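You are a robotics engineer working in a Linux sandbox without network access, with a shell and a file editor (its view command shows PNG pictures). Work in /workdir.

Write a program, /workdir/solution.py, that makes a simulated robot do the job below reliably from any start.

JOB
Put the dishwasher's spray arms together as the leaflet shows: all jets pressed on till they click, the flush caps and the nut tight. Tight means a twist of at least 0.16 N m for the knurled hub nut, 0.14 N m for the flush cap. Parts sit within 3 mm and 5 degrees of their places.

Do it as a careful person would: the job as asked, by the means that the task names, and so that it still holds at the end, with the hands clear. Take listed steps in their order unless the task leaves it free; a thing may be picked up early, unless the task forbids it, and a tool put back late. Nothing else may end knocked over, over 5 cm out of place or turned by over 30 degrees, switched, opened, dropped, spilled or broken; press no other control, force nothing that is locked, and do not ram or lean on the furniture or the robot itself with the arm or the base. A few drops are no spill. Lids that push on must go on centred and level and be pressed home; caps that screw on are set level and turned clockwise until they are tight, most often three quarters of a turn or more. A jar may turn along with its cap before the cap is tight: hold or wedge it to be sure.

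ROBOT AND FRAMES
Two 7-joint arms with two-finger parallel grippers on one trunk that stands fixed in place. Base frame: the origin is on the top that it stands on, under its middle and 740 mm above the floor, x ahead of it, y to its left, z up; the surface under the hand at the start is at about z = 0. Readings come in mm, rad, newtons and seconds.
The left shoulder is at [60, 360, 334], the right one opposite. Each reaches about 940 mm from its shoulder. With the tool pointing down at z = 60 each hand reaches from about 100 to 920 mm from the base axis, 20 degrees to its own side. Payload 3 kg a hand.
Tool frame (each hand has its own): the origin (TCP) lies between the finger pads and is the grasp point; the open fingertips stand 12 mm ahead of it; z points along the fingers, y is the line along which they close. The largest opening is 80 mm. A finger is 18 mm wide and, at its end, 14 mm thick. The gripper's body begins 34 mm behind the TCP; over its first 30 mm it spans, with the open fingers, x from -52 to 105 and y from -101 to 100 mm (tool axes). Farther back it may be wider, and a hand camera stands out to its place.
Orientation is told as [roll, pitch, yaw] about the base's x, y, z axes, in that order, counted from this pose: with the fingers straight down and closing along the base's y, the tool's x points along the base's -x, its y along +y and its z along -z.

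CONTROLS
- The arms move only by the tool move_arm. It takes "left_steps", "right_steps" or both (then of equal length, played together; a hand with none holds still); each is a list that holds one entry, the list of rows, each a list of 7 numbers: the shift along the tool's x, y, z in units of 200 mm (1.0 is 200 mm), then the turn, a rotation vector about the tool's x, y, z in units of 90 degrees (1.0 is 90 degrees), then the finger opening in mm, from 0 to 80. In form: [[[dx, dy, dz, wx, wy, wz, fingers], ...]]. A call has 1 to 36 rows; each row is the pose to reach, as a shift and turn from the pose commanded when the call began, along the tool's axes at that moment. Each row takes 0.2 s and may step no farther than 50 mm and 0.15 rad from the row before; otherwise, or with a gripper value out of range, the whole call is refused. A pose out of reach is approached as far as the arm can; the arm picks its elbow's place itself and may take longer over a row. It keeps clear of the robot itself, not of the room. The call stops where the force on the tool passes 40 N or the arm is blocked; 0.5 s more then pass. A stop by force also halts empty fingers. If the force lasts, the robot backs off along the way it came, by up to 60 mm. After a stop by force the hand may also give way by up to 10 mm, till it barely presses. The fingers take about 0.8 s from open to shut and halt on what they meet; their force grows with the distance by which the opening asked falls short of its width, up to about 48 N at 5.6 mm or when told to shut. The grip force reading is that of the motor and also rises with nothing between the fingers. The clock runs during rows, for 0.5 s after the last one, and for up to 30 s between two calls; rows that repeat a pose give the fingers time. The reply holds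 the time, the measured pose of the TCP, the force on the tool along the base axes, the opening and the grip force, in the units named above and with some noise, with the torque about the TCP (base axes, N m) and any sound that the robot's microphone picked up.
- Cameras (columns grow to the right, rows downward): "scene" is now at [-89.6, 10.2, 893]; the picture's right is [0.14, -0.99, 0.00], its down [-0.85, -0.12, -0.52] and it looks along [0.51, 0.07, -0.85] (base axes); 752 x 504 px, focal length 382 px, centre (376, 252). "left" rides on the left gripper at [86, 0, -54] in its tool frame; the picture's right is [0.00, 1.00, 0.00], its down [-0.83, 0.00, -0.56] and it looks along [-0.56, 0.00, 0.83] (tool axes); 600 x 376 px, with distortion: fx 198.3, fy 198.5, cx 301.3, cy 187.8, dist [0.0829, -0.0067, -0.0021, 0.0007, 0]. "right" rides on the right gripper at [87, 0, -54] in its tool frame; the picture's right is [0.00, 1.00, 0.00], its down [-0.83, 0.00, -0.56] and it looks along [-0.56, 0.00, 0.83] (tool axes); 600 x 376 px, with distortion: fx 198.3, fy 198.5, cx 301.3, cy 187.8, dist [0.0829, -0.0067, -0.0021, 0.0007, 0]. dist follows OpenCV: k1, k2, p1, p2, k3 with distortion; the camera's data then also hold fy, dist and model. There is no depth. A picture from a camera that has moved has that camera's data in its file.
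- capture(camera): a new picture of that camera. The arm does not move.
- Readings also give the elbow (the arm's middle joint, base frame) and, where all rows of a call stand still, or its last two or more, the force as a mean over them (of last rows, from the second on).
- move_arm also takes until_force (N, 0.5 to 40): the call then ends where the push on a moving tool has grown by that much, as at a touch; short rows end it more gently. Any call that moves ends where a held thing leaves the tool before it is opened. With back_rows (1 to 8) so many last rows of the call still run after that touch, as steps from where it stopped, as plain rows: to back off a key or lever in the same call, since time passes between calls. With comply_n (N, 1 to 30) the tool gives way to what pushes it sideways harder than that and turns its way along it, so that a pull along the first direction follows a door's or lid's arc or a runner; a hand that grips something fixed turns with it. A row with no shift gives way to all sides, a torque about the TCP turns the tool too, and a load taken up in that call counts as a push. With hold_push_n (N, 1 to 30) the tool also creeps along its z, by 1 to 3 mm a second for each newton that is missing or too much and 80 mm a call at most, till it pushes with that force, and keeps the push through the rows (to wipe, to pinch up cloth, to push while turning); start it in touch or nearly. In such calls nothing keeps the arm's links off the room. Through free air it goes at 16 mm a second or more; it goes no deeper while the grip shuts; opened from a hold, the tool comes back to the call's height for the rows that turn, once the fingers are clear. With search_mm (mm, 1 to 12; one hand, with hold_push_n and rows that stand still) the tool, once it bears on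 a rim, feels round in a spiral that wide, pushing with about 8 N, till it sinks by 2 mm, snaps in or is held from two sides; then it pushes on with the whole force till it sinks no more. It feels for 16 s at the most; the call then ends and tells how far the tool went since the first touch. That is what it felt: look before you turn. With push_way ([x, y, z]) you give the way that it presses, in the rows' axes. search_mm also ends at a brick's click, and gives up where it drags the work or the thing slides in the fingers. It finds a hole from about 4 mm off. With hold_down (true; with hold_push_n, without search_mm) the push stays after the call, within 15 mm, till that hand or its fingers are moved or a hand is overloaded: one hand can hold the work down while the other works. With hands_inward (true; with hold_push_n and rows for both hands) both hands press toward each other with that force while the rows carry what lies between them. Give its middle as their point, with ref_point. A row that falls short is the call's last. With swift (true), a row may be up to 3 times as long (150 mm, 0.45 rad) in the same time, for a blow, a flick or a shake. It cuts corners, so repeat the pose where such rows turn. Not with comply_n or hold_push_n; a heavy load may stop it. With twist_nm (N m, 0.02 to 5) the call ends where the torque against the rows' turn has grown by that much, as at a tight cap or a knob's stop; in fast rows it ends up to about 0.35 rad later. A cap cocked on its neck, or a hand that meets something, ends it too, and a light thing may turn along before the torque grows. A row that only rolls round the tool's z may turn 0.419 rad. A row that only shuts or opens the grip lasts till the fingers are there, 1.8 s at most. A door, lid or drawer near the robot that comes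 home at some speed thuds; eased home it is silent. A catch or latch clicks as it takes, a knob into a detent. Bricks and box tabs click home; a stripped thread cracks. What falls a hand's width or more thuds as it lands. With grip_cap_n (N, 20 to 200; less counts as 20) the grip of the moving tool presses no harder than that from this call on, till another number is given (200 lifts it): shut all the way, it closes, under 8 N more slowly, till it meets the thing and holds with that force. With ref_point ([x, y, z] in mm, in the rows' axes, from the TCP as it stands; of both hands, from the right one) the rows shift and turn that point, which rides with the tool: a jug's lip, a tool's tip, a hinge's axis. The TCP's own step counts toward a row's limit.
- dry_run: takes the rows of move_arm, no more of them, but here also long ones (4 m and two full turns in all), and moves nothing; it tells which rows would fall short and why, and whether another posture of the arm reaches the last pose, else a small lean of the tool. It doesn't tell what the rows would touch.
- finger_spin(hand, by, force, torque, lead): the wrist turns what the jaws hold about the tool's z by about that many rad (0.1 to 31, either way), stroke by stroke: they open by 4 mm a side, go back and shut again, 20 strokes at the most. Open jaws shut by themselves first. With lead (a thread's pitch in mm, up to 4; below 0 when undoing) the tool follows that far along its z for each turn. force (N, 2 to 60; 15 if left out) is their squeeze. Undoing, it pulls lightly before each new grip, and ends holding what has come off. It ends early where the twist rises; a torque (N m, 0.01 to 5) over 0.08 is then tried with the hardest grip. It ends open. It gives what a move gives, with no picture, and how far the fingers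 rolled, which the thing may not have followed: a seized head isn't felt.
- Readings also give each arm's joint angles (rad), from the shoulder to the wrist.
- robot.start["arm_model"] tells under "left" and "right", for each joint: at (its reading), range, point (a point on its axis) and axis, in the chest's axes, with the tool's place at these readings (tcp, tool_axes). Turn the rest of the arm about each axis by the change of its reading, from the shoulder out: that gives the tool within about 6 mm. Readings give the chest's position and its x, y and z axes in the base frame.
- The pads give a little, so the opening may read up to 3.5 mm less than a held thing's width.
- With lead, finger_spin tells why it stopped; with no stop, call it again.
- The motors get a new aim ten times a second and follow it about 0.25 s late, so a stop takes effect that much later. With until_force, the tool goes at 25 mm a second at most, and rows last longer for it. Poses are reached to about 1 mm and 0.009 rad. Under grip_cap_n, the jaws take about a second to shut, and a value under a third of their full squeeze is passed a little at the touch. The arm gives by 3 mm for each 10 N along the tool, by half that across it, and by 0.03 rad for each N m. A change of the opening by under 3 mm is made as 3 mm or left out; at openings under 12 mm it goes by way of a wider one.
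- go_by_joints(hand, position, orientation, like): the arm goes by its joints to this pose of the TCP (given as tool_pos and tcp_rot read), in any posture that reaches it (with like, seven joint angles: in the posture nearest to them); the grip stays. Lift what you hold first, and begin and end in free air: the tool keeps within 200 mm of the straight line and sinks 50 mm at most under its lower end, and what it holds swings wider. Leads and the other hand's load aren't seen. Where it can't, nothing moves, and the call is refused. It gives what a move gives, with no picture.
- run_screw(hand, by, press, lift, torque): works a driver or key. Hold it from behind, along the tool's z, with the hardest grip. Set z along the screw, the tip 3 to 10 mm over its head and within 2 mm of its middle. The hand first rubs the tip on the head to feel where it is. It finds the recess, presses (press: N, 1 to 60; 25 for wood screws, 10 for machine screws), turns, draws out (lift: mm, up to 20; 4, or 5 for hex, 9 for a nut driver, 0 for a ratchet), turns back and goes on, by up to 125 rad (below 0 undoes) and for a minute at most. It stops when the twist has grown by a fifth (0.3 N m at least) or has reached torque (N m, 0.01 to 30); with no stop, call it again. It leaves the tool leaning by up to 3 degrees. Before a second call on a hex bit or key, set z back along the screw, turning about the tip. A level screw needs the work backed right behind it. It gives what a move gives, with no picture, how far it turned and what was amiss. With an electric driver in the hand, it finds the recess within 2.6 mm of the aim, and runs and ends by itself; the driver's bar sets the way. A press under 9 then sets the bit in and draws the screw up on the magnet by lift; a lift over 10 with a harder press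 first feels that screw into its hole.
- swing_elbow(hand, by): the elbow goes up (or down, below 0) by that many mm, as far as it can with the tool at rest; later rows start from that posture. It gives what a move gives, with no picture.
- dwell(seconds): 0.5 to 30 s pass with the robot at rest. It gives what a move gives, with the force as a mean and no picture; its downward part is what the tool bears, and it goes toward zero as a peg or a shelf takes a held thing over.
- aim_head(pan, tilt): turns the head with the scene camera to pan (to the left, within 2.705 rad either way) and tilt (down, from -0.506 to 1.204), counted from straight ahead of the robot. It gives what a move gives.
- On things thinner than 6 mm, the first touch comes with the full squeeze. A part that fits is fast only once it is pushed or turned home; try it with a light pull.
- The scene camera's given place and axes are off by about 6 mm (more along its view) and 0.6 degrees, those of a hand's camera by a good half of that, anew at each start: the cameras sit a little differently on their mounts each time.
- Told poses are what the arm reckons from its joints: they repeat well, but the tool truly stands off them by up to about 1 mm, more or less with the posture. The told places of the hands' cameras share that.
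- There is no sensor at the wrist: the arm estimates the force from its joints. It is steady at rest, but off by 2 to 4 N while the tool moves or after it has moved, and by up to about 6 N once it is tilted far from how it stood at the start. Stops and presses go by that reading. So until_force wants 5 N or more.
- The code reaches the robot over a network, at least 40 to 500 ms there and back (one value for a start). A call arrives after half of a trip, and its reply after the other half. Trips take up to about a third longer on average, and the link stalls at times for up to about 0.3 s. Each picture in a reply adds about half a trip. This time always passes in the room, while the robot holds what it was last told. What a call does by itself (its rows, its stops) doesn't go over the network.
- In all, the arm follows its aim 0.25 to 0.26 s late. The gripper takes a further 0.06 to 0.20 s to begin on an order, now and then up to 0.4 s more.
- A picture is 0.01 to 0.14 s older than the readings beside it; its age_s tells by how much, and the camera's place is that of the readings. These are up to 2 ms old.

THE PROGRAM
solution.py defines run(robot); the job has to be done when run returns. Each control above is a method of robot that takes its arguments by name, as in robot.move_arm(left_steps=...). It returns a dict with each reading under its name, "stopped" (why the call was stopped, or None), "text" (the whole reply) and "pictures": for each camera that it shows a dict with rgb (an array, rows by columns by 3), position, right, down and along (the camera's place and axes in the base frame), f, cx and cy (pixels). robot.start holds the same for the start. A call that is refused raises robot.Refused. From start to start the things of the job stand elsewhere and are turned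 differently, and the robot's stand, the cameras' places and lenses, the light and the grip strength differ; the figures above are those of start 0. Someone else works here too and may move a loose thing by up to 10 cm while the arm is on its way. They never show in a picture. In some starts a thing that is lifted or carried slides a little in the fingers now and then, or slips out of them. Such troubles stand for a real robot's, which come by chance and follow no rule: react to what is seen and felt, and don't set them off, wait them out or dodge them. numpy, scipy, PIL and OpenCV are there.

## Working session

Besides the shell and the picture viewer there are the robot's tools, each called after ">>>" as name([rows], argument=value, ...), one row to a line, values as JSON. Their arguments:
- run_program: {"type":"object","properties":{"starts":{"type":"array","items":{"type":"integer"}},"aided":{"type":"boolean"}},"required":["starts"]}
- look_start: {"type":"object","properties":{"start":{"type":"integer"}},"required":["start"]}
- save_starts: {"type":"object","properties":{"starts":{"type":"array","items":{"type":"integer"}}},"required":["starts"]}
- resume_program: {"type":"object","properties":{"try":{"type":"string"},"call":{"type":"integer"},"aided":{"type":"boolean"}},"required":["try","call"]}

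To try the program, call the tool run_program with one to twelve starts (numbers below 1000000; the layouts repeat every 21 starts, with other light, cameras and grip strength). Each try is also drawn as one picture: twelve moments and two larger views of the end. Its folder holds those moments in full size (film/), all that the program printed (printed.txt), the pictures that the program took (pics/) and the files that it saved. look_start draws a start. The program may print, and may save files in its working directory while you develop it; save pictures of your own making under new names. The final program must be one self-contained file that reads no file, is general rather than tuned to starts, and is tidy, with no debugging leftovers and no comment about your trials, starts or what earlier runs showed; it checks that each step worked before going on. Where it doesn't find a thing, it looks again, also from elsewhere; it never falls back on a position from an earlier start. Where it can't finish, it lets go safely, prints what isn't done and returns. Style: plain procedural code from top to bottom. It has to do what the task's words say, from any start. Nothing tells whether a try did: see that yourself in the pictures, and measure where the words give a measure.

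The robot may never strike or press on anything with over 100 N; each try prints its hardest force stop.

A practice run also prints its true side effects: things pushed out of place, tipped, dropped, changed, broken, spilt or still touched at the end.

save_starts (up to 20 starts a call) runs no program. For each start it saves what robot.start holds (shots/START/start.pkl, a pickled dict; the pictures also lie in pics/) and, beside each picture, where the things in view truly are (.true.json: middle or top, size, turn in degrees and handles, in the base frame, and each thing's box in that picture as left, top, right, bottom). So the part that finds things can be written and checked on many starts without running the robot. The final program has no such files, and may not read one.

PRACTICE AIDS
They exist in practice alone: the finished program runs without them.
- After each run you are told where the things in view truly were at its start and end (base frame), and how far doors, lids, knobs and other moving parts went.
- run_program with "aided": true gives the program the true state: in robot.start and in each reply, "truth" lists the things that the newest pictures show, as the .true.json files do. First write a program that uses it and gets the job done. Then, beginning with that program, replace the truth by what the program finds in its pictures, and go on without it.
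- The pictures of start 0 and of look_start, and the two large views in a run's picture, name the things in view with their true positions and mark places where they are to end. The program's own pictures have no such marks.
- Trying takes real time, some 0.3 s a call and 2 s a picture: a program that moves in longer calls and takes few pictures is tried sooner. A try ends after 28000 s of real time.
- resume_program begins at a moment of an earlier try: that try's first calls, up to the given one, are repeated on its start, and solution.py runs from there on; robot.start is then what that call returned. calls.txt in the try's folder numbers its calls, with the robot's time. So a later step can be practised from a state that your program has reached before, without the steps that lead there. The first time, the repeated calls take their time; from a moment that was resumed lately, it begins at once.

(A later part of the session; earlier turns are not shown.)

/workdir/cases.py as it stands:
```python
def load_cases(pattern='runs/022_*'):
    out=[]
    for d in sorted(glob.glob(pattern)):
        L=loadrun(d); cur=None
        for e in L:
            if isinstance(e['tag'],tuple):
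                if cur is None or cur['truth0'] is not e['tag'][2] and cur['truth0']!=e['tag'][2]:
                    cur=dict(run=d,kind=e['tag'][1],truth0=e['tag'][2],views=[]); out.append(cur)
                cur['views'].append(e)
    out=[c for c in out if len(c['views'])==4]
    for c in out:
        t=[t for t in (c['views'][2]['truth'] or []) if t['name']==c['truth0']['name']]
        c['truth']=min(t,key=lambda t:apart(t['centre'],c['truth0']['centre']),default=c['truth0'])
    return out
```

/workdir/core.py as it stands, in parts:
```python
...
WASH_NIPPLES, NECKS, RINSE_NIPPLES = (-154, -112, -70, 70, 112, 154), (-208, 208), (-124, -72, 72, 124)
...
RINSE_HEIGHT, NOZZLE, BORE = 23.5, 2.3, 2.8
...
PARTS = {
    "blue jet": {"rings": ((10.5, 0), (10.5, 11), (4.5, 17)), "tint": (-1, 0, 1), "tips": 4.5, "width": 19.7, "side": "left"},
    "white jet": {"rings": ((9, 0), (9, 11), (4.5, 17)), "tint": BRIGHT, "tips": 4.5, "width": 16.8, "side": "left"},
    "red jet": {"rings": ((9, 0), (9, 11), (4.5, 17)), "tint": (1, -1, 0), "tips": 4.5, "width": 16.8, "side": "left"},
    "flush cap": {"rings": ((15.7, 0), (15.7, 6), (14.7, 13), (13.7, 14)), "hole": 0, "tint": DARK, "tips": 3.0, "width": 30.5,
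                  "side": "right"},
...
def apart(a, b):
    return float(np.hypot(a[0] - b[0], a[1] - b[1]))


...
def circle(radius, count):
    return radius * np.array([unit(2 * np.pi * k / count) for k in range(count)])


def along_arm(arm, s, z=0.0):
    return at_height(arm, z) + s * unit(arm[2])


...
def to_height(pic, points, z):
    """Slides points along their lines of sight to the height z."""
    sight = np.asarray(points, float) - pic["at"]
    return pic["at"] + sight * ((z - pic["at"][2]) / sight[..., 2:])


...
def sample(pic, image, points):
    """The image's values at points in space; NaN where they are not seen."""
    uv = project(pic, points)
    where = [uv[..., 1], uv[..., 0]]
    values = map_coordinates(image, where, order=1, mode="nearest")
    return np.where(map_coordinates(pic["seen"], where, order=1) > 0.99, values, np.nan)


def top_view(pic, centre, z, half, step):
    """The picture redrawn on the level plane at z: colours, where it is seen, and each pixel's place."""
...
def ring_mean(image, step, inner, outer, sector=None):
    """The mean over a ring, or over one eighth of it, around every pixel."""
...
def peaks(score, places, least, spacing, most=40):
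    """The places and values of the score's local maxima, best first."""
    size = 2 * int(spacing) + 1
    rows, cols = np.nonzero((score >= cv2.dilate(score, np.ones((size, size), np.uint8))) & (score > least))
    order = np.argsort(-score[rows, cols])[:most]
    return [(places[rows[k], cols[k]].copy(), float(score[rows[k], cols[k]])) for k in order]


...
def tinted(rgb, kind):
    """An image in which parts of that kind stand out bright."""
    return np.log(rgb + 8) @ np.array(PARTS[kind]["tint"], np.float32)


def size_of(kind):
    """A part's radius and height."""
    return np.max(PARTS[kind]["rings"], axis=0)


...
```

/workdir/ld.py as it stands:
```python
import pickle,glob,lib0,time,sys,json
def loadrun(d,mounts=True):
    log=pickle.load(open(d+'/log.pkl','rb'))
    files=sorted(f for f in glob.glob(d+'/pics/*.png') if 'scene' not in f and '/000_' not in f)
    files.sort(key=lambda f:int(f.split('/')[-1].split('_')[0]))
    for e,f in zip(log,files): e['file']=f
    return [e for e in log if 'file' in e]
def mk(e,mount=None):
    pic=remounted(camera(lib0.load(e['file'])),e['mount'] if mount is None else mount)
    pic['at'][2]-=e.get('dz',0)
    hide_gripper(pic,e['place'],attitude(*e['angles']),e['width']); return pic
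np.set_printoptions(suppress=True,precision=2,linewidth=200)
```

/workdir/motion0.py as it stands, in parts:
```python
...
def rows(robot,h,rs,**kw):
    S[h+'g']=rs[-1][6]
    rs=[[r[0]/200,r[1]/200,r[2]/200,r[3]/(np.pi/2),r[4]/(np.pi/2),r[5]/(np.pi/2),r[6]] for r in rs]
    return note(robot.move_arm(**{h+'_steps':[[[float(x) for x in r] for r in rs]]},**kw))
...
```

View /workdir/v/a.png

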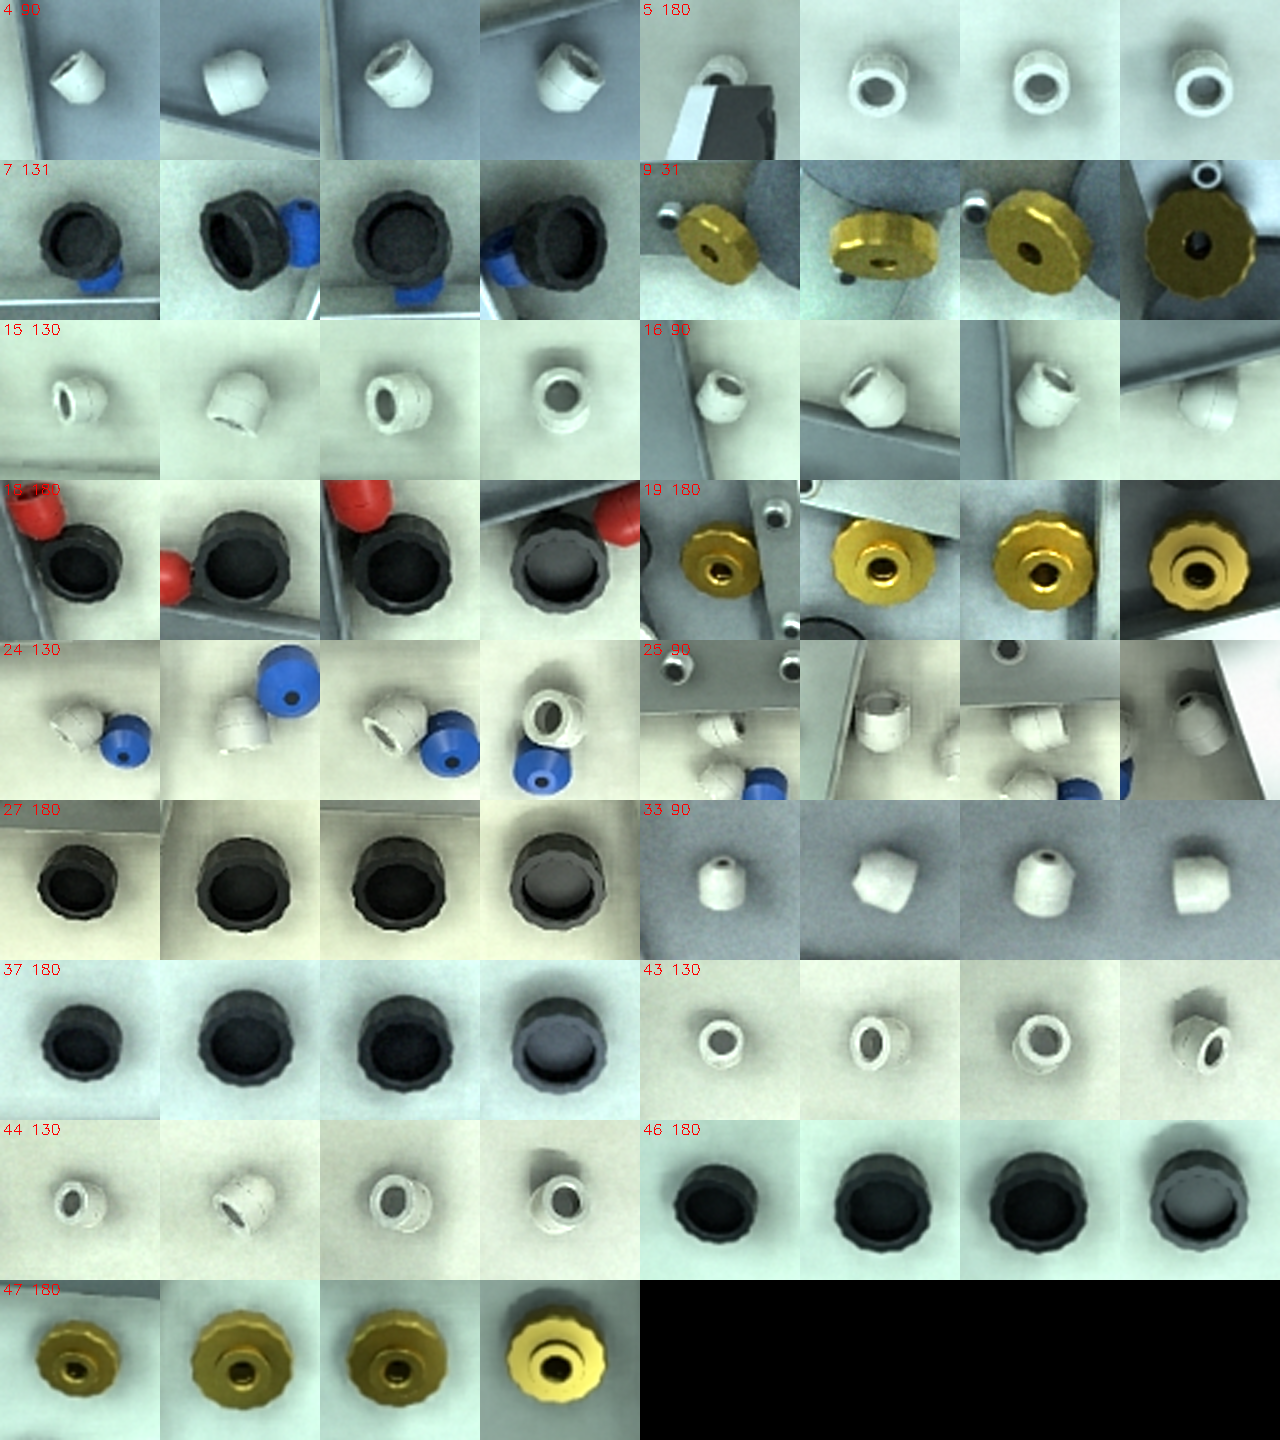

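```bash
cd /workdir && grep -h "DROP rinse" runs/022_*/printed.txt | cut -c1-260; cat > stray.py <<'E'
from scipy.optimize import differential_evolution
for k,(s,h) in {"blue jet":(5.7,NOZZLE),"white jet":(5.7,NOZZLE),"red jet":(5.7,NOZZLE),"flush cap":(12,0),"hub nut":(4.2,4.2),"washer":(8,8),"hub seal":(8.4,8.4)}.items():
    PARTS[k]["socket"]=s; PARTS[k]["hole"]=h
PARTS["hub nut"]["rings"]=((8,0),(16.4,6),(16.4,14))

def rim_points(axes, count):
    """Unit vectors all round each of the axes."""
    first = np.cross(axes, [0.48, 0.6, 0.64])
    first /= np.linalg.norm(first, axis=-1, keepdims=True)
    return circle(1, count)[:, :2] @ np.stack([first, np.cross(axes, first)], -2)

def likeness(views, kind, middles, axes, G=0.15):
    part, height = PARTS[kind], size_of(kind)[1]
    total = 0
    for pic, tint, light in views:
        ahead = middles - pic["at"]
        ahead /= np.linalg.norm(ahead, axis=1, keepdims=True)
        rays = rim_points(ahead, 32)
        lengthwise = np.sum(rays * axes[:, None], -1)
        support = np.max([(h - height / 2) * lengthwise + r * np.sqrt(1.0001 - lengthwise ** 2) for r, h in part["rings"]], 0)
        reach = np.min(support[:, None] / np.maximum(circle(1, 32) @ circle(1, 32).T, 0.01), -1)
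        inner, outer = (sample(pic, tint, middles[:, None] + rays * (reach + d)[..., None]) for d in (-1, 1))
        step = np.nan_to_num(inner - outer)
        total = total + np.mean(np.tanh((np.abs(step) if kind == "white jet" else step) / (G if kind == "white jet" else 4*G)), 1)
        for end, radius in ((-1, part["socket"]), (1, part["hole"])):
            if radius:
                inner, outer = (sample(pic, light, (middles + end * height / 2 * axes)[:, None] + (radius + d) * rim_points(axes, 12)) for d in (-1.3, 1.3))
                facing = np.clip(-end * np.sum(ahead * axes, 1) * 2, 0, 1)
                total = total + 0.4 * facing * (np.mean(np.tanh(np.nan_to_num(outer - inner) / 0.2), 1) - 0.3)
    return total / len(views)

def axis_of(p):
    return np.stack([np.sin(p[4]) * np.cos(p[3]), np.sin(p[4]) * np.sin(p[3]), np.cos(p[4])], -1)

def fit_pose(pics, kind, guess, seed=0):
    views = [(pic, cv2.GaussianBlur(tinted(pic["rgb"], kind), (0, 0), 0.7), cv2.GaussianBlur(np.log(pic["rgb"].max(2) + 8), (0, 0), 0.7)) for pic in pics]
    bounds = [(g - 6, g + 6) for g in guess] + [(-np.pi, np.pi), (0, np.pi)]
    fit = differential_evolution(lambda p: -likeness(views, kind, p[:3].T, axis_of(p)), bounds, strategy="rand1bin", popsize=30, maxiter=80, recombination=0.9, mutation=(0.3, 0.8),
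                                 tol=0.003, seed=seed, polish=False, vectorized=True, updating="deferred")
    return fit.x, -fit.fun
E
cat > t16.py <<'E'
exec(open('core.py').read()); exec(open('ld.py').read()); exec(open('cases.py').read()); exec(open('stray.py').read())
import scipy, multiprocessing as mp; print(scipy.__version__, mp.cpu_count())
C=load_cases()
def job(i):
    c=C[i]; t=c['truth']; pics=[mk(e) for e in c['views'][1:]]; t0=time.process_time()
    g=np.array(t['centre'])+np.random.default_rng(i).uniform(-3,3,3)
    p,s=fit_pose(pics,c['kind'],g)
    return f"{i} {c['kind']:10s} tilt {t['tilt']:4d} fit {np.degrees(p[4]):4.0f} head {np.degrees(p[3]):5.0f} yaw {t['yaw']:5.0f} err {p[:3]-t['centre']} score {s:.2f} {time.process_time()-t0:.1f}s"
with mp.Pool(4) as P: print('\n'.join(P.map(job,range(len(C)))))
E
OMP_NUM_THREADS=1 python3 t16.py
```

```text
DROP rinse arm [427. -47. 110.] [0. 0. 0.] [{'name': 'rinse arm', 'centre': [436.0, -48.0, 35.0], 'size': [40.0, 276.0, 23.0], 'yaw': -99.0, 'tilt': 13, 'foot_top_z': [1.0, 70.0]}]
DROP rinse arm [411.  10. 110.] [ 0.  0. -0.] [{'name': 'rinse arm', 'centre': [409.0, -14.0, 26.0], 'size': [40.0, 276.0, 23.0], 'yaw': -92.0, 'tilt': 6, 'foot_top_z': [0.0, 51.0]}]
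DROP rinse arm [509. -30. 110.] [0. 0. 0.] []
DROP rinse arm [ 520. -261.  110.] [-0.  0.  0.] []
DROP rinse arm [ 469. -274.  110.] [-0.  0.  0.] []
1.16.1 2
0 blue jet   tilt   90 fit   87 head  -178 yaw   -89 err [-0.76  0.65 -0.15] score 0.85 0.6s
1 blue jet   tilt   90 fit   88 head    49 yaw   139 err [-0.25  1.32  0.36] score 0.90 0.5s
2 blue jet   tilt  138 fit  137 head   147 yaw    97 err [-0.45  0.69 -0.54] score 0.79 0.6s
3 blue jet   tilt    0 fit    4 head   158 yaw  -109 err [-1.38  0.74  0.55] score 1.03 0.4s
4 white jet  tilt   90 fit   95 head    39 yaw   -53 err [-1.1   0.76  1.94] score 1.07 0.5s
5 white jet  tilt  180 fit  178 head   148 yaw  -154 err [-1.12  0.24  0.18] score 0.96 0.5s
6 red jet    tilt   90 fit   89 head   -49 yaw  -138 err [-0.57  0.2   1.12] score 0.92 0.5s
7 flush cap  tilt  131 fit  129 head    17 yaw    39 err [ 1.25  0.86 -0.16] score 0.96 0.4s
8 flush cap  tilt    0 fit   41 head   174 yaw   -79 err [-0.13  0.19 -1.07] score 0.62 0.4s
9 hub nut    tilt   31 fit   32 head   -79 yaw   -91 err [-0.12  0.72 -0.52] score 0.84 0.5s
10 washer     tilt    0 fit    9 head    27 yaw   -63 err [-0.53  0.93  1.33] score 0.51 0.5s
11 hub seal   tilt    0 fit  175 head   108 yaw   -60 err [-0.79  0.31  0.81] score 0.24 0.7s
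12 blue jet   tilt   83 fit   76 head  -143 yaw   145 err [-1.17  0.45 -0.5 ] score 0.90 0.5s
13 blue jet   tilt   90 fit   87 head   -52 yaw  -139 err [-0.27  0.58  0.38] score 0.89 0.4s
14 blue jet   tilt    0 fit    5 head   149 yaw  -167 err [-0.73  1.34  0.91] score 0.98 0.3s
15 white jet  tilt  130 fit   53 head  -149 yaw   -85 err [-0.15 -2.37 -0.92] score 0.79 0.7s
16 white jet  tilt   90 fit   49 head  -152 yaw  -121 err [-2.56 -4.97 -3.93] score 0.89 0.5s
17 red jet    tilt   90 fit   87 head     2 yaw   -87 err [-0.38  0.58  0.57] score 0.78 0.4s
18 flush cap  tilt  180 fit  178 head    76 yaw    19 err [ 0.96  0.5  -0.8 ] score 0.87 0.3s
19 hub nut    tilt  180 fit    9 head   -72 yaw    46 err [ 0.4   1.98 -2.5 ] score 0.93 0.4s
20 washer     tilt    0 fit   10 head    69 yaw   -70 err [1.17 0.81 0.12] score 0.52 0.6s
21 blue jet   tilt  138 fit  139 head   131 yaw   117 err [ 0.24  0.09 -0.41] score 0.91 0.4s
22 blue jet   tilt  138 fit  139 head    11 yaw    44 err [ 1.21 -0.05 -1.12] score 0.99 0.5s
23 blue jet   tilt   90 fit   89 head    46 yaw   -48 err [0.68 0.65 0.54] score 0.89 0.5s
24 white jet  tilt  130 fit   21 head    80 yaw  -142 err [ 4.68  3.71 -3.24] score 0.77 0.6s
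25 white jet  tilt   90 fit   45 head   180 yaw    16 err [-3.35  0.47  2.26] score 0.84 0.7s
26 red jet    tilt  130 fit  130 head   112 yaw    11 err [0.53 0.96 0.15] score 0.85 0.6s
27 flush cap  tilt  180 fit  179 head    80 yaw   -33 err [ 0.74 -0.61 -0.61] score 1.10 0.3s
28 blue jet   tilt   90 fit   90 head    93 yaw     6 err [-0.95  1.36  0.77] score 0.82 0.4s
29 blue jet   tilt    0 fit    3 head   135 yaw    58 err [-1.2   1.01  0.56] score 0.97 0.4s
30 blue jet   tilt    0 fit    4 head   143 yaw   169 err [-1.09  1.75  0.29] score 0.96 0.4s
31 blue jet   tilt    0 fit    3 head  -154 yaw    56 err [-0.67  0.41  1.  ] score 0.97 0.4s
32 blue jet   tilt   90 fit   87 head    11 yaw   102 err [-0.51  0.57  0.92] score 0.78 0.4s
33 white jet  tilt   90 fit   91 head   171 yaw    81 err [-0.45  1.15  0.94] score 1.05 0.6s
34 white jet  tilt    0 fit    3 head   -49 yaw  -124 err [-0.55  0.74  0.26] score 1.00 0.4s
35 red jet    tilt  130 fit  130 head   160 yaw  -176 err [-1.17  0.7   0.62] score 0.83 0.6s
36 flush cap  tilt    0 fit   26 head  -153 yaw   -55 err [-0.01  0.49  0.84] score 0.60 0.4s
37 flush cap  tilt  180 fit  179 head    92 yaw  -117 err [ 0.83  1.38 -0.36] score 1.05 0.3s
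38 hub nut    tilt    0 fit    6 head   -33 yaw   -77 err [ 0.49  1.32 -0.97] score 0.94 0.4s
39 washer     tilt    0 fit   10 head    -1 yaw   -65 err [0.74 0.5  1.35] score 0.54 0.5s
40 blue jet   tilt  138 fit  141 head    80 yaw  -134 err [ 2.37  0.02 -1.22] score 0.97 0.5s
41 blue jet   tilt   85 fit   88 head    84 yaw   178 err [1.81 0.19 0.78] score 0.90 0.4s
42 blue jet   tilt   90 fit   86 head   -50 yaw    42 err [1.61 0.46 0.77] score 0.82 0.4s
43 white jet  tilt  130 fit  133 head   -23 yaw   -47 err [ 2.25 -0.31 -1.5 ] score 0.91 0.6s
44 white jet  tilt  130 fit   29 head  -174 yaw   -72 err [-1.18 -1.58 -5.54] score 0.82 0.6s
45 red jet    tilt   90 fit   89 head   -35 yaw    58 err [1.07 0.45 0.73] score 0.84 0.5s
46 flush cap  tilt  180 fit  178 head   -11 yaw  -117 err [ 0.79 -1.01 -0.82] score 1.08 0.3s
47 hub nut    tilt  180 fit    5 head   -20 yaw  -137 err [ 0.22 -1.12 -4.54] score 0.91 0.5s
48 washer     tilt    0 fit    8 head    19 yaw   -71 err [ 1.13 -1.25  0.4 ] score 0.50 0.5s
```

```bash
cd /workdir && cat > t17.py <<'E'
exec(open('core.py').read()); exec(open('ld.py').read()); exec(open('cases.py').read()); exec(open('stray.py').read())
C=load_cases()
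for i,c in enumerate(C):
    if c['kind'] not in ('white jet','hub nut'): continue
    kind=c['kind']; t=c['truth']; pics=[mk(e) for e in c['views'][1:]]
    views = [(pic, cv2.GaussianBlur(tinted(pic["rgb"], kind), (0, 0), 0.7), cv2.GaussianBlur(np.log(pic["rgb"].max(2) + 8), (0, 0), 0.7)) for pic in pics]
    tl=np.radians(t['tilt'])
    b=[(g-2,g+2) for g in t['centre']]+[(-np.pi,np.pi),(tl-.05,tl+.05)]
    f=differential_evolution(lambda p: -likeness(views, kind, p[:3].T, axis_of(p)), b, strategy="rand1bin", popsize=20, maxiter=80, seed=0, polish=False, vectorized=True, updating="deferred",tol=.002)
    p,s=fit_pose(pics,kind,np.array(t['centre'])+np.random.default_rng(i).uniform(-3,3,3))
    print(i,kind,t['tilt'],'true-ish',f.x[:3]-t['centre'],np.degrees(f.x[3:]).round(),round(-f.fun,2),'free',np.degrees(p[3:]).round(),round(s,2))
E
python3 t17.py
```

```text
4 white jet 90 true-ish [-1.1   0.93  1.81] [39. 93.] 1.06 free [39. 95.] 1.07
5 white jet 180 true-ish [-1.11  0.24  0.15] [173. 180.] 0.96 free [148. 178.] 0.96
9 hub nut 31 true-ish [-0.08  0.77 -0.53] [-77.  32.] 0.84 free [-79.  32.] 0.84
15 white jet 130 true-ish [-0.11  1.01  0.81] [ 75. 127.] 0.85 free [-149.   53.] 0.79
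16 white jet 90 true-ish [-0.63 -0.05  0.76] [-35.  91.] 0.83 free [-152.   49.] 0.89
19 hub nut 180 true-ish [0.8  1.79 1.66] [ 72. 177.] 0.93 free [-72.   9.] 0.93
24 white jet 130 true-ish [ 0.9  -0.61  1.33] [106. 133.] 0.73 free [80. 21.] 0.77
25 white jet 90 true-ish [-0.1  -1.3   1.06] [-79.  88.] 0.8 free [180.  45.] 0.84
33 white jet 90 true-ish [-0.47  1.09  0.93] [172.  91.] 1.05 free [171.  91.] 1.05
34 white jet 0 true-ish [-0.46  0.79  0.12] [134.  -3.] 1.0 free [-49.   3.] 1.0
38 hub nut 0 true-ish [ 0.56  1.37 -0.8 ] [-1.  3.] 0.94 free [-33.   6.] 0.94
43 white jet 130 true-ish [ 1.95 -0.34 -1.12] [-25. 133.] 0.9 free [-23. 133.] 0.91
44 white jet 130 true-ish [1.96 1.89 0.59] [ 44. 128.] 0.83 free [-174.   29.] 0.82
47 hub nut 180 true-ish [ 0.81 -1.44 -0.16] [133. 177.] 0.89 free [-20.   5.] 0.91
```

```bash
cd /workdir && cat > t18.py <<'E'
exec(open('core.py').read()); exec(open('ld.py').read()); exec(open('cases.py').read()); exec(open('stray.py').read())
import multiprocessing as mp
O=dict(G=.15,d=1,w=.4,base=.3,sm=0,sharp=0,blur=.7,gm=.2,rw=0)
def likeness(views, kind, middles, axes):
    part, height = PARTS[kind], size_of(kind)[1]
    total = 0
    for pic, tint, light in views:
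        ahead = middles - pic["at"]
        ahead /= np.linalg.norm(ahead, axis=1, keepdims=True)
        rays = rim_points(ahead, 32)
        lengthwise = np.sum(rays * axes[:, None], -1)
        support = np.max([(h - height / 2) * lengthwise + r * np.sqrt(1.0001 - lengthwise ** 2) for r, h in part["rings"]], 0)
        reach = np.min(support[:, None] / np.maximum(circle(1, 32) @ circle(1, 32).T, 0.01), -1)
        d=O['d']
        core, inner, outer, far = (sample(pic, tint, middles[:, None] + rays * (reach + k*d)[..., None]) for k in (-3,-1, 1,3))
        step = np.nan_to_num(inner - outer)
        if kind == "white jet":
            e=np.tanh(np.abs(step)/O['G'])-O['sharp']*np.tanh(np.abs(np.nan_to_num(core-inner))/O['G'])/2-O['sharp']*np.tanh(np.abs(np.nan_to_num(far-outer))/O['G'])/2
        else: e=np.tanh(step/.6)
        total = total + e.mean(1)
        for end, radius in ((-1, part["socket"]), (1, part["hole"])):
            ring=lambda r: sample(pic, light, (middles + end * height / 2 * axes)[:, None] + r * rim_points(axes, 12))
            facing = np.clip(-end * np.sum(ahead * axes, 1) * 2, 0, 1)
            if radius:
                total = total + O['w']*(radius/4)**O['rw'] * facing * (np.mean(np.tanh(np.nan_to_num(ring(radius+1.3) - ring(radius-1.3)) / O['gm']), 1) - O['base'])
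            if end==1 and O['sm'] and 'jet' not in kind:
                a=np.concatenate([ring(r) for r in (6.5,9,12)],1); 
                total = total - O['sm']*facing*(np.mean(np.tanh(np.abs(np.nan_to_num(a-np.nanmean(a,1,keepdims=True)))/.2),1)-.3)
    return total / len(views)
C=load_cases()
def job(a):
    i,o=a; O.update(o); c=C[i]; t=c['truth']; pics=[mk(e) for e in c['views'][1:]]
    out=[]
    for sd in (0,1):
        p,s=fit_pose(pics,c['kind'],np.array(t['centre'])+np.random.default_rng(i+100*sd).uniform(-3,3,3),sd)
        out.append(f"{np.degrees(p[4])-t['tilt']:.0f}/{s:.2f}")
    return f"{i}:"+','.join(out)
kinds=sys.argv[1].split(',')
for o in eval(sys.argv[2]):
    with mp.Pool(2) as P: print(o,'\n  ',' '.join(P.map(job,[(i,o) for i,c in enumerate(C) if c['kind'] in kinds])),flush=True)
E
export OMP_NUM_THREADS=1; python3 t18.py 'white jet' '[dict(G=.06,d=.7),dict(G=.08,d=.7,sharp=1),dict(G=.08,d=.7,sharp=1,rw=1),dict(G=.08,d=.7,sharp=.5,rw=1,w=.6,base=.5),dict(G=.15,d=.7,sharp=.7,rw=1,w=.4,base=.4,gm=.3)]' 2>&1 | grep -v Warn; python3 t18.py 'hub nut,flush cap' '[dict(sm=.4),dict(sm=.8),dict(sm=.4,w=.8)]' 2>&1 | grep -v "Warn\|nanmean"
```

```text
{'G': 0.06, 'd': 0.7} 
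   4:5/1.12,-38/1.12 5:-2/1.14,-4/1.14 15:-4/1.04,-2/1.04 16:-52/1.03,-27/0.97 24:-105/0.89,-108/0.91 25:-43/0.98,-42/0.98 33:-5/1.09,0/1.09 34:5/1.12,3/1.12 43:1/1.06,2/1.06 44:7/0.98,-101/0.99
{'G': 0.08, 'd': 0.7, 'sharp': 1} 
   4:8/0.42,5/0.42 5:-5/0.62,-2/0.62 15:-4/0.54,-3/0.53 16:-44/0.26,-6/0.24 24:3/0.26,-95/0.23 25:-52/0.27,-44/0.30 33:-0/0.36,1/0.36 34:3/0.48,3/0.48 43:0/0.52,-1/0.57 44:16/0.31,6/0.39
{'G': 0.08, 'd': 0.7, 'sharp': 1, 'rw': 1} 
   4:5/0.49,6/0.49 5:-4/0.74,-2/0.74 15:-3/0.62,-3/0.62 16:3/0.25,1/0.29 24:7/0.36,9/0.36 25:28/0.31,28/0.31 33:0/0.31,2/0.30 34:3/0.36,3/0.36 43:-1/0.69,-0/0.69 44:0/0.63,0/0.63
{'G': 0.08, 'd': 0.7, 'sharp': 0.5, 'rw': 1, 'w': 0.6, 'base': 0.5} 
   4:5/0.81,5/0.80 5:-3/0.98,-3/0.98 15:-3/0.84,-3/0.84 16:-42/0.52,1/0.59 24:-9/0.60,-9/0.54 25:25/0.47,-39/0.47 33:1/0.67,-0/0.67 34:5/0.67,3/0.67 43:0/0.92,4/0.92 44:-5/0.83,-1/0.84
{'G': 0.15, 'd': 0.7, 'sharp': 0.7, 'rw': 1, 'w': 0.4, 'base': 0.4, 'gm': 0.3} 
   4:5/0.62,5/0.62 5:-2/0.72,-2/0.72 15:-5/0.58,-6/0.57 16:0/0.38,2/0.41 24:-9/0.41,-10/0.41 25:-46/0.29,-3/0.29 33:4/0.55,4/0.55 34:1/0.50,3/0.50 43:-2/0.68,-2/0.68 44:-4/0.57,-1/0.55
{'sm': 0.4} 
   7:-2/0.96,-3/0.96 8:7/0.64,8/0.65 9:1/0.91,1/0.90 18:-2/0.87,-2/0.87 19:-2/0.93,-2/0.93 27:-2/1.10,-2/1.10 36:8/0.63,4/0.63 37:-0/1.05,-1/1.05 38:7/0.95,6/0.96 46:-1/1.08,-1/1.08 47:-3/0.89,-4/0.89
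{'sm': 0.8} 
   7:-2/0.96,-2/0.96 8:8/0.69,9/0.69 9:0/0.97,1/0.97 18:-2/0.87,-2/0.87 19:-2/0.93,-2/0.93 27:-2/1.10,-2/1.10 36:5/0.69,9/0.69 37:-1/1.05,-0/1.05 38:4/0.97,6/0.97 46:-1/1.08,-2/1.08 47:-4/0.89,-3/0.89
{'sm': 0.4, 'w': 0.8} 
   7:-3/1.22,-2/1.22 8:8/0.65,9/0.65 9:0/1.14,-0/1.14 18:-1/1.12,-2/1.12 19:-3/1.20,-3/1.20 27:-2/1.35,-2/1.35 36:9/0.63,5/0.63 37:-1/1.30,-0/1.30 38:7/1.24,6/1.23 46:-1/1.32,-2/1.32 47:-3/1.16,-2/1.16
```

```bash
cd /workdir && cat > stray.py <<'E'
from scipy.optimize import differential_evolution
for k,(s,h) in {"blue jet":(5.7,NOZZLE),"white jet":(5.7,NOZZLE),"red jet":(5.7,NOZZLE),"flush cap":(12,0),"hub nut":(4.2,4.2),"washer":(8,8),"hub seal":(8.4,8.4)}.items():
    PARTS[k]["socket"]=s; PARTS[k]["hole"]=h
PARTS["hub nut"]["rings"]=((8,0),(16.4,6),(16.4,14))
O=dict(G=.15,GT=.15,sharp=.35,sm=.4,cap=6,it=80,pop=30)

def spokes(axes, count):
    """Unit vectors all round each of the axes."""
    first = np.cross(axes, [0.48, 0.6, 0.64])
    first /= np.linalg.norm(first, axis=-1, keepdims=True)
    return circle(1, count)[:, :2] @ np.stack([first, np.cross(axes, first)], -2)

def extent(kind, lengthwise):
    """How far a part reaches from its middle in a direction that has that share along its axis."""
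    height = size_of(kind)[1]
    return np.max([(h - height / 2) * lengthwise + r * np.sqrt(1.0001 - lengthwise ** 2) for r, h in PARTS[kind]["rings"]], 0)

def likeness(pic, tint, light, kind, middles, axes):
    part, (radius, height) = PARTS[kind], size_of(kind)
    ahead = (middles - pic["at"]) / np.linalg.norm(middles - pic["at"], axis=1, keepdims=True)
    rays = spokes(ahead, 32)
    reach = np.min(extent(kind, np.sum(rays * axes[:, None], -1))[:, None] / np.maximum(circle(1, 32) @ circle(1, 32).T, 0.01), -1)
    profile = [sample(pic, tint, middles[:, None] + rays * (reach + d)[..., None]) for d in (-2.1, -0.7, 0.7, 2.1)]
    edges = np.tanh(np.abs(np.nan_to_num(np.diff(profile, axis=0))) / (O['G'] if kind=='white jet' else O['GT'])).mean(-1)
    score = edges[1] - O['sharp'] * (edges[0] + edges[2])
    for end, hole in ((-1, part["socket"]), (1, part["hole"])):
        radii = np.arange(hole - 1.3 if hole else 1.3, radius - 1 if end > 0 and "jet" not in kind else hole + 2, 2.6)
        profile = sample(pic, light, (middles + end * height / 2 * axes)[:, None] + radii[:, None, None, None] * spokes(axes, 12))
        steps = np.tanh(np.nan_to_num(np.diff(profile, axis=0)) / 0.3)
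        face = min(hole,O['cap']) / 10 * (steps[0].mean(-1) - 0.4) + O['sm'] * np.sum(0.15 - np.abs(steps[1:]).mean(-1), 0)
        score += np.clip(-2 * end * np.sum(ahead * axes, 1), 0, 1) * face
    return score

def axis_of(p):
    return np.stack([np.sin(p[4]) * np.cos(p[3]), np.sin(p[4]) * np.sin(p[3]), np.cos(p[4])], -1)

def fit_pose(pics, kind, guess, seed=0):
    views = [(pic, *(cv2.GaussianBlur(image, (0, 0), 0.7) for image in (tinted(pic["rgb"], kind), np.log(pic["rgb"].max(2) + 8)))) for pic in pics]
    bounds = [(g - 6, g + 6) for g in guess] + [(-np.pi, np.pi), (0, np.pi)]
    fit = differential_evolution(lambda p: -np.mean([likeness(*view, kind, p[:3].T, axis_of(p)) for view in views], 0), bounds, strategy="rand1bin", popsize=O['pop'], maxiter=O['it'], recombination=0.9, mutation=(0.3, 0.8),
                                 tol=0.003, seed=seed, polish=False, vectorized=True, updating="deferred")
    return fit.x, -fit.fun
E
cat > t18.py <<'E'
exec(open('core.py').read()); exec(open('ld.py').read()); exec(open('cases.py').read()); exec(open('stray.py').read())
import multiprocessing as mp
C=load_cases()
def job(a):
    i,o=a; O.update(o); c=C[i]; t=c['truth']; pics=[mk(e) for e in c['views'][1:]]
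    out=[]
    for sd in (0,1):
        p,s=fit_pose(pics,c['kind'],np.array(t['centre'])+np.random.default_rng(i+100*sd).uniform(-3,3,3),sd)
        out.append((np.degrees(p[4])-t['tilt'],s,np.linalg.norm(p[:3]-t['centre'])))
    return out
for o in eval(sys.argv[1]):
    with mp.Pool(2) as P: R=P.map(job,[(i,o) for i,c in enumerate(C)])
    print(o)
    for k in PARTS:
        r=[(i,x) for i,(c,xs) in enumerate(zip(C,R)) for x in xs if c['kind']==k]
        if r: print('  ',k,len(r),'score',np.round(np.percentile([x[1] for _,x in r],[0,50]),2),'bad',[(i,round(x[0]),round(x[2],1)) for i,x in r if abs(x[0])>12 or x[2]>3.5],flush=True)
E
export OMP_NUM_THREADS=1; time python3 t18.py '[{},dict(GT=.4),dict(GT=.4,sm=.15)]'
```

```text
{}
   blue jet 36 score [0.45 0.55] bad []
   white jet 20 score [0.29 0.55] bad [(25, -46, np.float64(4.5))]
   red jet 10 score [0.47 0.49] bad []
   flush cap 14 score [0.48 0.75] bad [(36, 15, np.float64(1.2)), (36, 14, np.float64(1.2))]
   hub seal 2 score [0.19 0.2 ] bad [(11, 114, np.float64(9.7)), (11, 146, np.float64(11.6))]
   washer 8 score [0.48 0.57] bad [(10, 171, np.float64(1.6)), (10, 170, np.float64(1.6)), (20, 174, np.float64(1.3)), (20, 175, np.float64(1.3)), (39, 171, np.float64(1.0)), (39, 171, np.float64(0.9)), (48, 172, np.float64(1.7)), (48, 172, np.float64(1.7))]
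   hub nut 8 score [0.64 0.66] bad []
{'GT': 0.4}
   blue jet 36 score [0.41 0.51] bad []
   white jet 20 score [0.29 0.55] bad [(25, -46, np.float64(4.5))]
   red jet 10 score [0.44 0.47] bad []
   flush cap 14 score [0.4  0.79] bad []
   hub seal 2 score [0.14 0.14] bad [(11, 111, np.float64(11.0)), (11, 171, np.float64(11.2))]
   washer 8 score [0.35 0.41] bad [(10, 171, np.float64(1.5)), (10, 171, np.float64(1.5)), (20, 172, np.float64(1.4)), (20, 172, np.float64(1.3)), (39, 170, np.float64(1.0)), (39, 170, np.float64(0.9)), (48, 171, np.float64(1.6)), (48, 172, np.float64(1.6))]
   hub nut 8 score [0.54 0.6 ] bad []
{'GT': 0.4, 'sm': 0.15}
   blue jet 36 score [0.41 0.51] bad []
   white jet 20 score [0.29 0.55] bad [(25, -46, np.float64(4.5))]
   red jet 10 score [0.44 0.47] bad []
   flush cap 14 score [0.43 0.79] bad []
   hub seal 2 score [0.13 0.14] bad [(11, 100, np.float64(10.4)), (11, 171, np.float64(11.2))]
   washer 8 score [0.35 0.41] bad [(10, 171, np.float64(1.5)), (10, 171, np.float64(1.5)), (20, 172, np.float64(1.3)), (20, 172, np.float64(1.3)), (39, 171, np.float64(0.9)), (39, 171, np.float64(0.9)), (48, 172, np.float64(1.6)), (48, 172, np.float64(1.7))]
   hub nut 8 score [0.51 0.6 ] bad []
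real	1m47.163s
user	3m7.411s
sys	0m1.868s
```

```bash
cd /workdir && cat >> stray.py <<'E'

def lumpiness(pic, kind, centre, z, half):
    radius = np.hypot(*size_of(kind) * [1, 0.3])
    rgb, seen, places = top_view(pic, centre, z, half, 1.5)
    image = cv2.GaussianBlur(tinted(rgb, kind), (0, 0), 0.6)
    edges = np.tanh(np.hypot(*np.gradient(image)) / O.get('ge',.08))
    rim, beyond, around = ([ring_mean(layer, 1.5, radius + inner, radius + outer, k) for k in range(8)] for layer, inner, outer in ((edges, -3, 2), (edges, 5, 10), (image, 3, 8)))
    score = np.sort(rim, 0)[:4].mean(0) - np.median(beyond, 0) + O.get('fw',.5) * np.tanh(2 * (ring_mean(image, 1.5, 0.5*radius, 0.8 * radius) - np.median(around, 0)))
    seen &= np.linalg.norm(places - pic["at"], axis=-1) < 1.8 * (pic["at"][2] - z)
    return np.where(seen, score, np.nan), places

def lumps(pics, kind, centre, half, heights):
    found = []
    for z in heights:
        maps = [lumpiness(pic, kind, centre, z, half) for pic in pics]
        scores = np.array([m[0] for m in maps])
        score = np.nansum(scores, 0) / (np.isfinite(scores).sum(0) + 0.3)
        found += peaks(score.astype(np.float32), maps[0][1], 0.1, 8)
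    return sorted(found, key=lambda f: -f[1])
E
cat > t19.py <<'E'
exec(open('core.py').read()); exec(open('ld.py').read()); exec(open('cases.py').read()); exec(open('stray.py').read())
C=load_cases(); O.update(eval(sys.argv[1]))
for i,c in enumerate(C):
    t=c['truth']; ce=np.array(t['centre']); pics=[mk(e) for e in c['views']]; t0=time.process_time()
    F=lumps(pics[:1],c['kind'],c['views'][0]['place'][:2],200,[12])
    same=[np.array(x['centre']) for x in (c['views'][0]['truth'] or []) if x['name']==t['name']]
    d=lambda f,q: apart(f[0],to_height(pics[0],q,12))
    hit=[f for f in F if d(f,ce)<10]; false=[f for f in F if all(d(f,q)>14 for q in same+[ce])]
    t1=time.process_time()
    G=lumps(pics[1:],c['kind'],ce+[8,-6,0],24,np.arange(4,62,4))
    print(i,c['kind'],t['tilt'],'search',round(hit[0][1],2) if hit else None,'false',[(round(f[1],2),f[0][:2].round().tolist()) for f in false[:2]],sum(f[1]>(hit[0][1] if hit else 0) for f in false),'close',(G[0][0]-ce).round(),round(G[0][1],2),f'{t1-t0:.1f} {time.process_time()-t1:.1f}')
E
python3 t19.py '{}'
```

```text
0 blue jet 90 search 0.83 false [(0.17, [497.0, 410.0]), (0.16, [482.0, 302.0])] 0 close [0. 2. 1.] 1.11 0.1 0.3
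1 blue jet 90 search 1.0 false [] 0 close [-1.  0.  1.] 1.24 0.1 0.3
2 blue jet 138 search 0.88 false [(0.19, [466.0, 260.0])] 0 close [0. 0. 2.] 0.97 0.1 0.3
3 blue jet 0 search 0.95 false [(0.22, [466.0, 253.0]), (0.14, [481.0, 306.0])] 0 close [-1.  2. -1.] 1.05 0.1 0.3
4 white jet 90 search 0.52 false [(0.18, [281.0, 328.0]), (0.14, [452.0, 247.0])] 0 close [-2.  0.  3.] 0.66 0.1 0.3
5 white jet 180 search None false [(0.31, [32.0, 278.0]), (0.17, [275.0, 312.0])] 4 close [0. 0. 3.] 0.23 0.1 0.3
6 red jet 90 search 1.01 false [(0.87, [483.0, 307.0])] 0 close [-2.  2.  3.] 1.21 0.1 0.3
7 flush cap 131 search 0.66 false [(0.47, [474.0, 101.0]), (0.44, [501.0, 27.0])] 0 close [2. 0. 0.] 0.57 0.1 0.4
8 flush cap 0 search 0.57 false [(0.58, [493.0, -362.0]), (0.56, [366.0, -358.0])] 1 close [0. 0. 5.] 0.4 0.1 0.4
9 hub nut 31 search 0.76 false [(0.13, [401.0, -37.0])] 0 close [2. 0. 1.] 0.77 0.1 0.4
10 washer 0 search 0.28 false [(0.32, [434.0, -7.0]), (0.28, [363.0, -284.0])] 1 close [-1.  2.  2.] 0.32 0.1 0.4
11 hub seal 0 search 0.89 false [(0.67, [442.0, -356.0]), (0.42, [390.0, -281.0])] 0 close [ 2. -3. -2.] 0.58 0.1 0.4
12 blue jet 83 search 1.06 false [(0.14, [430.0, 522.0])] 0 close [0. 2. 1.] 1.23 0.1 0.3
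13 blue jet 90 search 1.09 false [(0.2, [15.0, 2.0]), (0.16, [58.0, -25.0])] 0 close [-1.  2.  1.] 1.25 0.1 0.3
14 blue jet 0 search 1.06 false [] 0 close [-1.  2. -1.] 1.24 0.1 0.3
15 white jet 130 search 0.15 false [(0.35, [476.0, 154.0]), (0.18, [503.0, 184.0])] 3 close [ 0. -2. -1.] 0.15 0.1 0.3
16 white jet 90 search 0.44 false [(0.16, [281.0, 420.0]), (0.15, [362.0, 723.0])] 0 close [-1.  0.  3.] 0.32 0.1 0.3
17 red jet 90 search 1.05 false [(0.3, [300.0, 311.0]), (0.26, [222.0, 321.0])] 0 close [-1.  0. -1.] 1.22 0.1 0.3
18 flush cap 180 search 0.61 false [(0.51, [503.0, -92.0]), (0.48, [468.0, -249.0])] 0 close [ 0. -2.  9.] 0.71 0.1 0.4
19 hub nut 180 search 1.02 false [(0.32, [394.0, -134.0]), (0.23, [419.0, -262.0])] 0 close [2. 0. 1.] 0.96 0.1 0.4
20 washer 0 search 0.25 false [(0.25, [362.0, -221.0]), (0.23, [481.0, 85.0])] 0 close [0. 0. 6.] 0.34 0.1 0.4
21 blue jet 138 search 1.09 false [] 0 close [ 0. -2.  2.] 1.26 0.1 0.3
22 blue jet 138 search 0.97 false [] 0 close [0. 0. 2.] 1.25 0.1 0.3
23 blue jet 90 search 1.01 false [] 0 close [-1.  0.  1.] 1.25 0.1 0.3
24 white jet 130 search None false [(0.28, [449.0, 238.0]), (0.22, [426.0, -8.0])] 12 close [ 0. -9. -5.] 0.15 0.1 0.3
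25 white jet 90 search 0.33 false [(0.3, [450.0, 236.0]), (0.26, [432.0, 58.0])] 0 close [0. 0. 3.] 0.26 0.1 0.3
26 red jet 130 search 1.0 false [(0.25, [371.0, 134.0]), (0.23, [356.0, 175.0])] 0 close [0. 0. 3.] 1.23 0.1 0.3
27 flush cap 180 search 0.7 false [(0.58, [468.0, -201.0]), (0.51, [516.0, 63.0])] 0 close [ 2. -2.  5.] 0.8 0.1 0.4
28 blue jet 90 search 0.66 false [] 0 close [-1.  0.  1.] 1.05 0.1 0.3
29 blue jet 0 search 1.0 false [(0.17, [519.0, 161.0])] 0 close [-1.  0. -1.] 1.18 0.1 0.3
30 blue jet 0 search 1.02 false [(0.12, [499.0, 410.0])] 0 close [-1.  2. -1.] 1.2 0.1 0.3
31 blue jet 0 search 0.95 false [(0.1, [449.0, 238.0])] 0 close [-1.  2. -1.] 1.12 0.1 0.3
32 blue jet 90 search 0.99 false [(0.27, [493.0, 226.0]), (0.1, [490.0, 10.0])] 0 close [-1.  0.  1.] 1.12 0.1 0.3
33 white jet 90 search 0.67 false [(0.29, [519.0, 345.0]), (0.21, [417.0, 180.0])] 0 close [0. 0. 3.] 0.75 0.1 0.3
34 white jet 0 search 0.3 false [(0.25, [427.0, 216.0]), (0.23, [414.0, 166.0])] 0 close [-2.  2.  7.] 0.35 0.1 0.3
35 red jet 130 search 1.03 false [(0.72, [471.0, 171.0]), (0.24, [397.0, 161.0])] 0 close [-1.  0.  3.] 1.22 0.1 0.3
36 flush cap 0 search 0.61 false [(0.56, [457.0, -360.0]), (0.54, [332.0, -348.0])] 0 close [0. 2. 5.] 0.54 0.1 0.4
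37 flush cap 180 search 0.75 false [(0.56, [328.0, 101.0]), (0.55, [370.0, 63.0])] 0 close [2. 0. 5.] 0.75 0.1 0.4
38 hub nut 0 search 0.97 false [(0.25, [394.0, -357.0])] 0 close [0. 0. 5.] 0.99 0.1 0.4
39 washer 0 search 0.33 false [(0.19, [422.0, -24.0]), (0.19, [382.0, 36.0])] 0 close [0. 0. 2.] 0.46 0.1 0.4
40 blue jet 138 search 1.01 false [] 0 close [ 2. -2.  2.] 1.21 0.1 0.3
41 blue jet 85 search 1.04 false [(0.11, [466.0, 180.0])] 0 close [ 2. -2.  1.] 1.17 0.1 0.3
42 blue jet 90 search 1.05 false [(0.2, [489.0, 396.0]), (0.11, [577.0, 442.0])] 0 close [0. 2. 1.] 1.23 0.1 0.3
43 white jet 130 search 0.19 false [(0.31, [423.0, 0.0]), (0.18, [395.0, -25.0])] 1 close [ 0.  0. -5.] 0.11 0.1 0.3
44 white jet 130 search None false [(0.31, [465.0, 165.0]), (0.27, [442.0, 165.0])] 16 close [ 0. -8. -5.] 0.14 0.1 0.3
45 red jet 90 search None false [(0.29, [129.0, 227.0])] 1 close [ 0.  2. -1.] 1.22 0.1 0.3
46 flush cap 180 search 0.75 false [(0.77, [484.0, -28.0]), (0.65, [485.0, 71.0])] 1 close [ 2. -2.  5.] 0.88 0.1 0.4
47 hub nut 180 search 1.04 false [(0.48, [493.0, -33.0])] 0 close [ 0. -2.  1.] 1.14 0.1 0.4
48 washer 0 search 0.34 false [(0.32, [504.0, -7.0]), (0.27, [494.0, -35.0])] 0 close [ 0. -2.  2.] 0.27 0.1 0.4
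```

```bash
cd /workdir && cat > t19.py <<'E'
exec(open('core.py').read()); exec(open('ld.py').read()); exec(open('cases.py').read()); exec(open('stray.py').read())
C=load_cases()
def lumpiness(pic, kind, centre, z, half):
    radius = np.hypot(*size_of(kind) * [1, 0.3])
    rgb, seen, places = top_view(pic, centre, z, half, 1.5)
    image = cv2.GaussianBlur(tinted(rgb, kind), (0, 0), O['b'])
    edges = np.tanh(np.hypot(*np.gradient(image)) / O['ge'])
    rim, beyond, around = ([ring_mean(layer, 1.5, radius + inner, radius + outer, k) for k in range(8)] for layer, inner, outer in ((edges, O['i'], 2), (edges, 5, 10), (image, 3, 8)))
    d=ring_mean(image, 1.5, 0.5*radius, 0.8 * radius) - np.median(around, 0)
    if kind=='white jet' and O['pen']: d=np.minimum(0,d+O['pen'])
    score = np.sort(rim, 0)[:O['n']].mean(0) - O['bw']*np.median(beyond, 0) + O['fw'] * np.tanh(2 * d)
    seen &= np.linalg.norm(places - pic["at"], axis=-1) < 1.8 * (pic["at"][2] - z)
    return np.where(seen, score, np.nan), places
for o in eval(sys.argv[2]):
  O.update(dict(b=.6,ge=.08,i=-3,pen=0,n=4,fw=.5,bw=1)); O.update(o); out=[]
  for i,c in enumerate(C):
    if c['kind'] not in sys.argv[1]: continue
    t=c['truth']; ce=np.array(t['centre']); pics=[mk(e) for e in c['views']]
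    F=lumps(pics[:1],c['kind'],c['views'][0]['place'][:2],200,[12]); arm=c['views'][0]['arm']
    same=[np.array(x['centre']) for x in (c['views'][0]['truth'] or []) if x['name']==t['name']]
    d=lambda f,q: apart(f[0],to_height(pics[0],q,12))
    sites=[along_arm(arm,s,27) for s in WASH_NIPPLES+NECKS+(0,)]
    hit=[f for f in F if d(f,ce)<10]; false=[f for f in F if all(d(f,q)>14 for q in same+[ce]+sites)]
    G=lumps(pics[1:],c['kind'],ce+[8,-6,0],24,np.arange(4,62,4))
    out.append(f"{i}:{hit[0][1] if hit else 0:.2f}/{false[0][1] if false else 0:.2f}/{np.abs(G[0][0]-ce).max() if G else 99:.0f}")
  print(o,'\n  ',' '.join(out),flush=True)
E
python3 t19.py 'white jet' '[{},dict(pen=.25),dict(pen=.25,ge=.04),dict(pen=.25,ge=.04,i=-7),dict(pen=.25,ge=.08,i=-7),dict(pen=.25,ge=.05,i=-7,n=8),dict(fw=.2,ge=.05,i=-7,n=6),dict(pen=.25,ge=.05,i=-7,n=6,bw=.7)]'
```

```text
{} 
   4:0.52/0.18/3 5:0.00/0.31/3 15:0.15/0.35/2 16:0.44/0.16/3 24:0.00/0.28/9 25:0.33/0.30/3 33:0.67/0.29/3 34:0.30/0.25/7 43:0.19/0.31/5 44:0.00/0.31/8
{'pen': 0.25} 
   4:0.23/0.19/3 5:0.19/0.25/2 15:0.20/0.31/5 16:0.26/0.26/3 24:0.18/0.21/10 25:0.17/0.22/3 33:0.38/0.17/3 34:0.18/0.25/5 43:0.27/0.18/5 44:0.26/0.28/6
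{'pen': 0.25, 'ge': 0.04} 
   4:0.14/0.26/2 5:0.26/0.29/1 15:0.28/0.28/5 16:0.19/0.27/23 24:0.22/0.27/10 25:0.11/0.32/32 33:0.29/0.24/3 34:0.13/0.25/5 43:0.00/0.23/5 44:0.30/0.33/8
{'pen': 0.25, 'ge': 0.04, 'i': -7} 
   4:0.17/0.32/2 5:0.28/0.31/1 15:0.31/0.28/2 16:0.00/0.29/23 24:0.22/0.30/10 25:0.11/0.28/32 33:0.25/0.28/6 34:0.13/0.30/5 43:0.00/0.28/6 44:0.31/0.36/10
{'pen': 0.25, 'ge': 0.08, 'i': -7} 
   4:0.16/0.29/3 5:0.21/0.29/3 15:0.23/0.24/3 16:0.20/0.29/28 24:0.19/0.24/10 25:0.18/0.26/3 33:0.29/0.22/3 34:0.19/0.27/5 43:0.30/0.24/5 44:0.29/0.30/6
{'pen': 0.25, 'ge': 0.05, 'i': -7, 'n': 8} 
   4:0.00/0.40/2 5:0.00/0.37/2 15:0.33/0.35/10 16:0.00/0.34/28 24:0.30/0.34/10 25:0.20/0.35/3 33:0.31/0.35/9 34:0.18/0.36/51 43:0.00/0.34/5 44:0.37/0.38/10
{'fw': 0.2, 'ge': 0.05, 'i': -7, 'n': 6} 
   4:0.26/0.31/3 5:0.00/0.36/3 15:0.27/0.33/8 16:0.27/0.27/32 24:0.22/0.26/9 25:0.25/0.28/3 33:0.40/0.29/3 34:0.21/0.33/7 43:0.00/0.27/8 44:0.28/0.35/8
{'pen': 0.25, 'ge': 0.05, 'i': -7, 'n': 6, 'bw': 0.7} 
   4:0.31/0.42/2 5:0.38/0.40/1 15:0.38/0.38/3 16:0.34/0.41/23 24:0.35/0.39/10 25:0.30/0.39/32 33:0.39/0.39/9 34:0.33/0.40/5 43:0.00/0.38/5 44:0.41/0.43/6
```

```bash
cd /workdir && cat > /tmp/a.py <<'E'
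exec(open('core.py').read()); exec(open('ld.py').read()); exec(open('cases.py').read()); exec(open('stray.py').read())
C=load_cases(); rows=[]
for i in (15,24,43,44,34):
    c=C[i]; pic=mk(c['views'][0]); ce=np.array(c['truth']['centre'])
    rgb,seen,pl=top_view(pic,ce,10,(100,130),1.0); L=np.log(cv2.GaussianBlur(rgb,(0,0),1.5)+8)
    ims=[rgb[...,::-1]]
    for w,g in (((1,-1,0),1500),((0,-1,1),1500),((.5,-1,.5),2000)):
        x=L@np.array(w); x=128+g*(x-np.median(x)); ims.append(np.repeat(x[...,None],3,2))
    rows.append(np.hstack(ims))
cv2.imwrite('v/a.png',np.clip(np.vstack(rows),0,255).astype('u1'))
E
python3 /tmp/a.py
```

```text
(no output)
```

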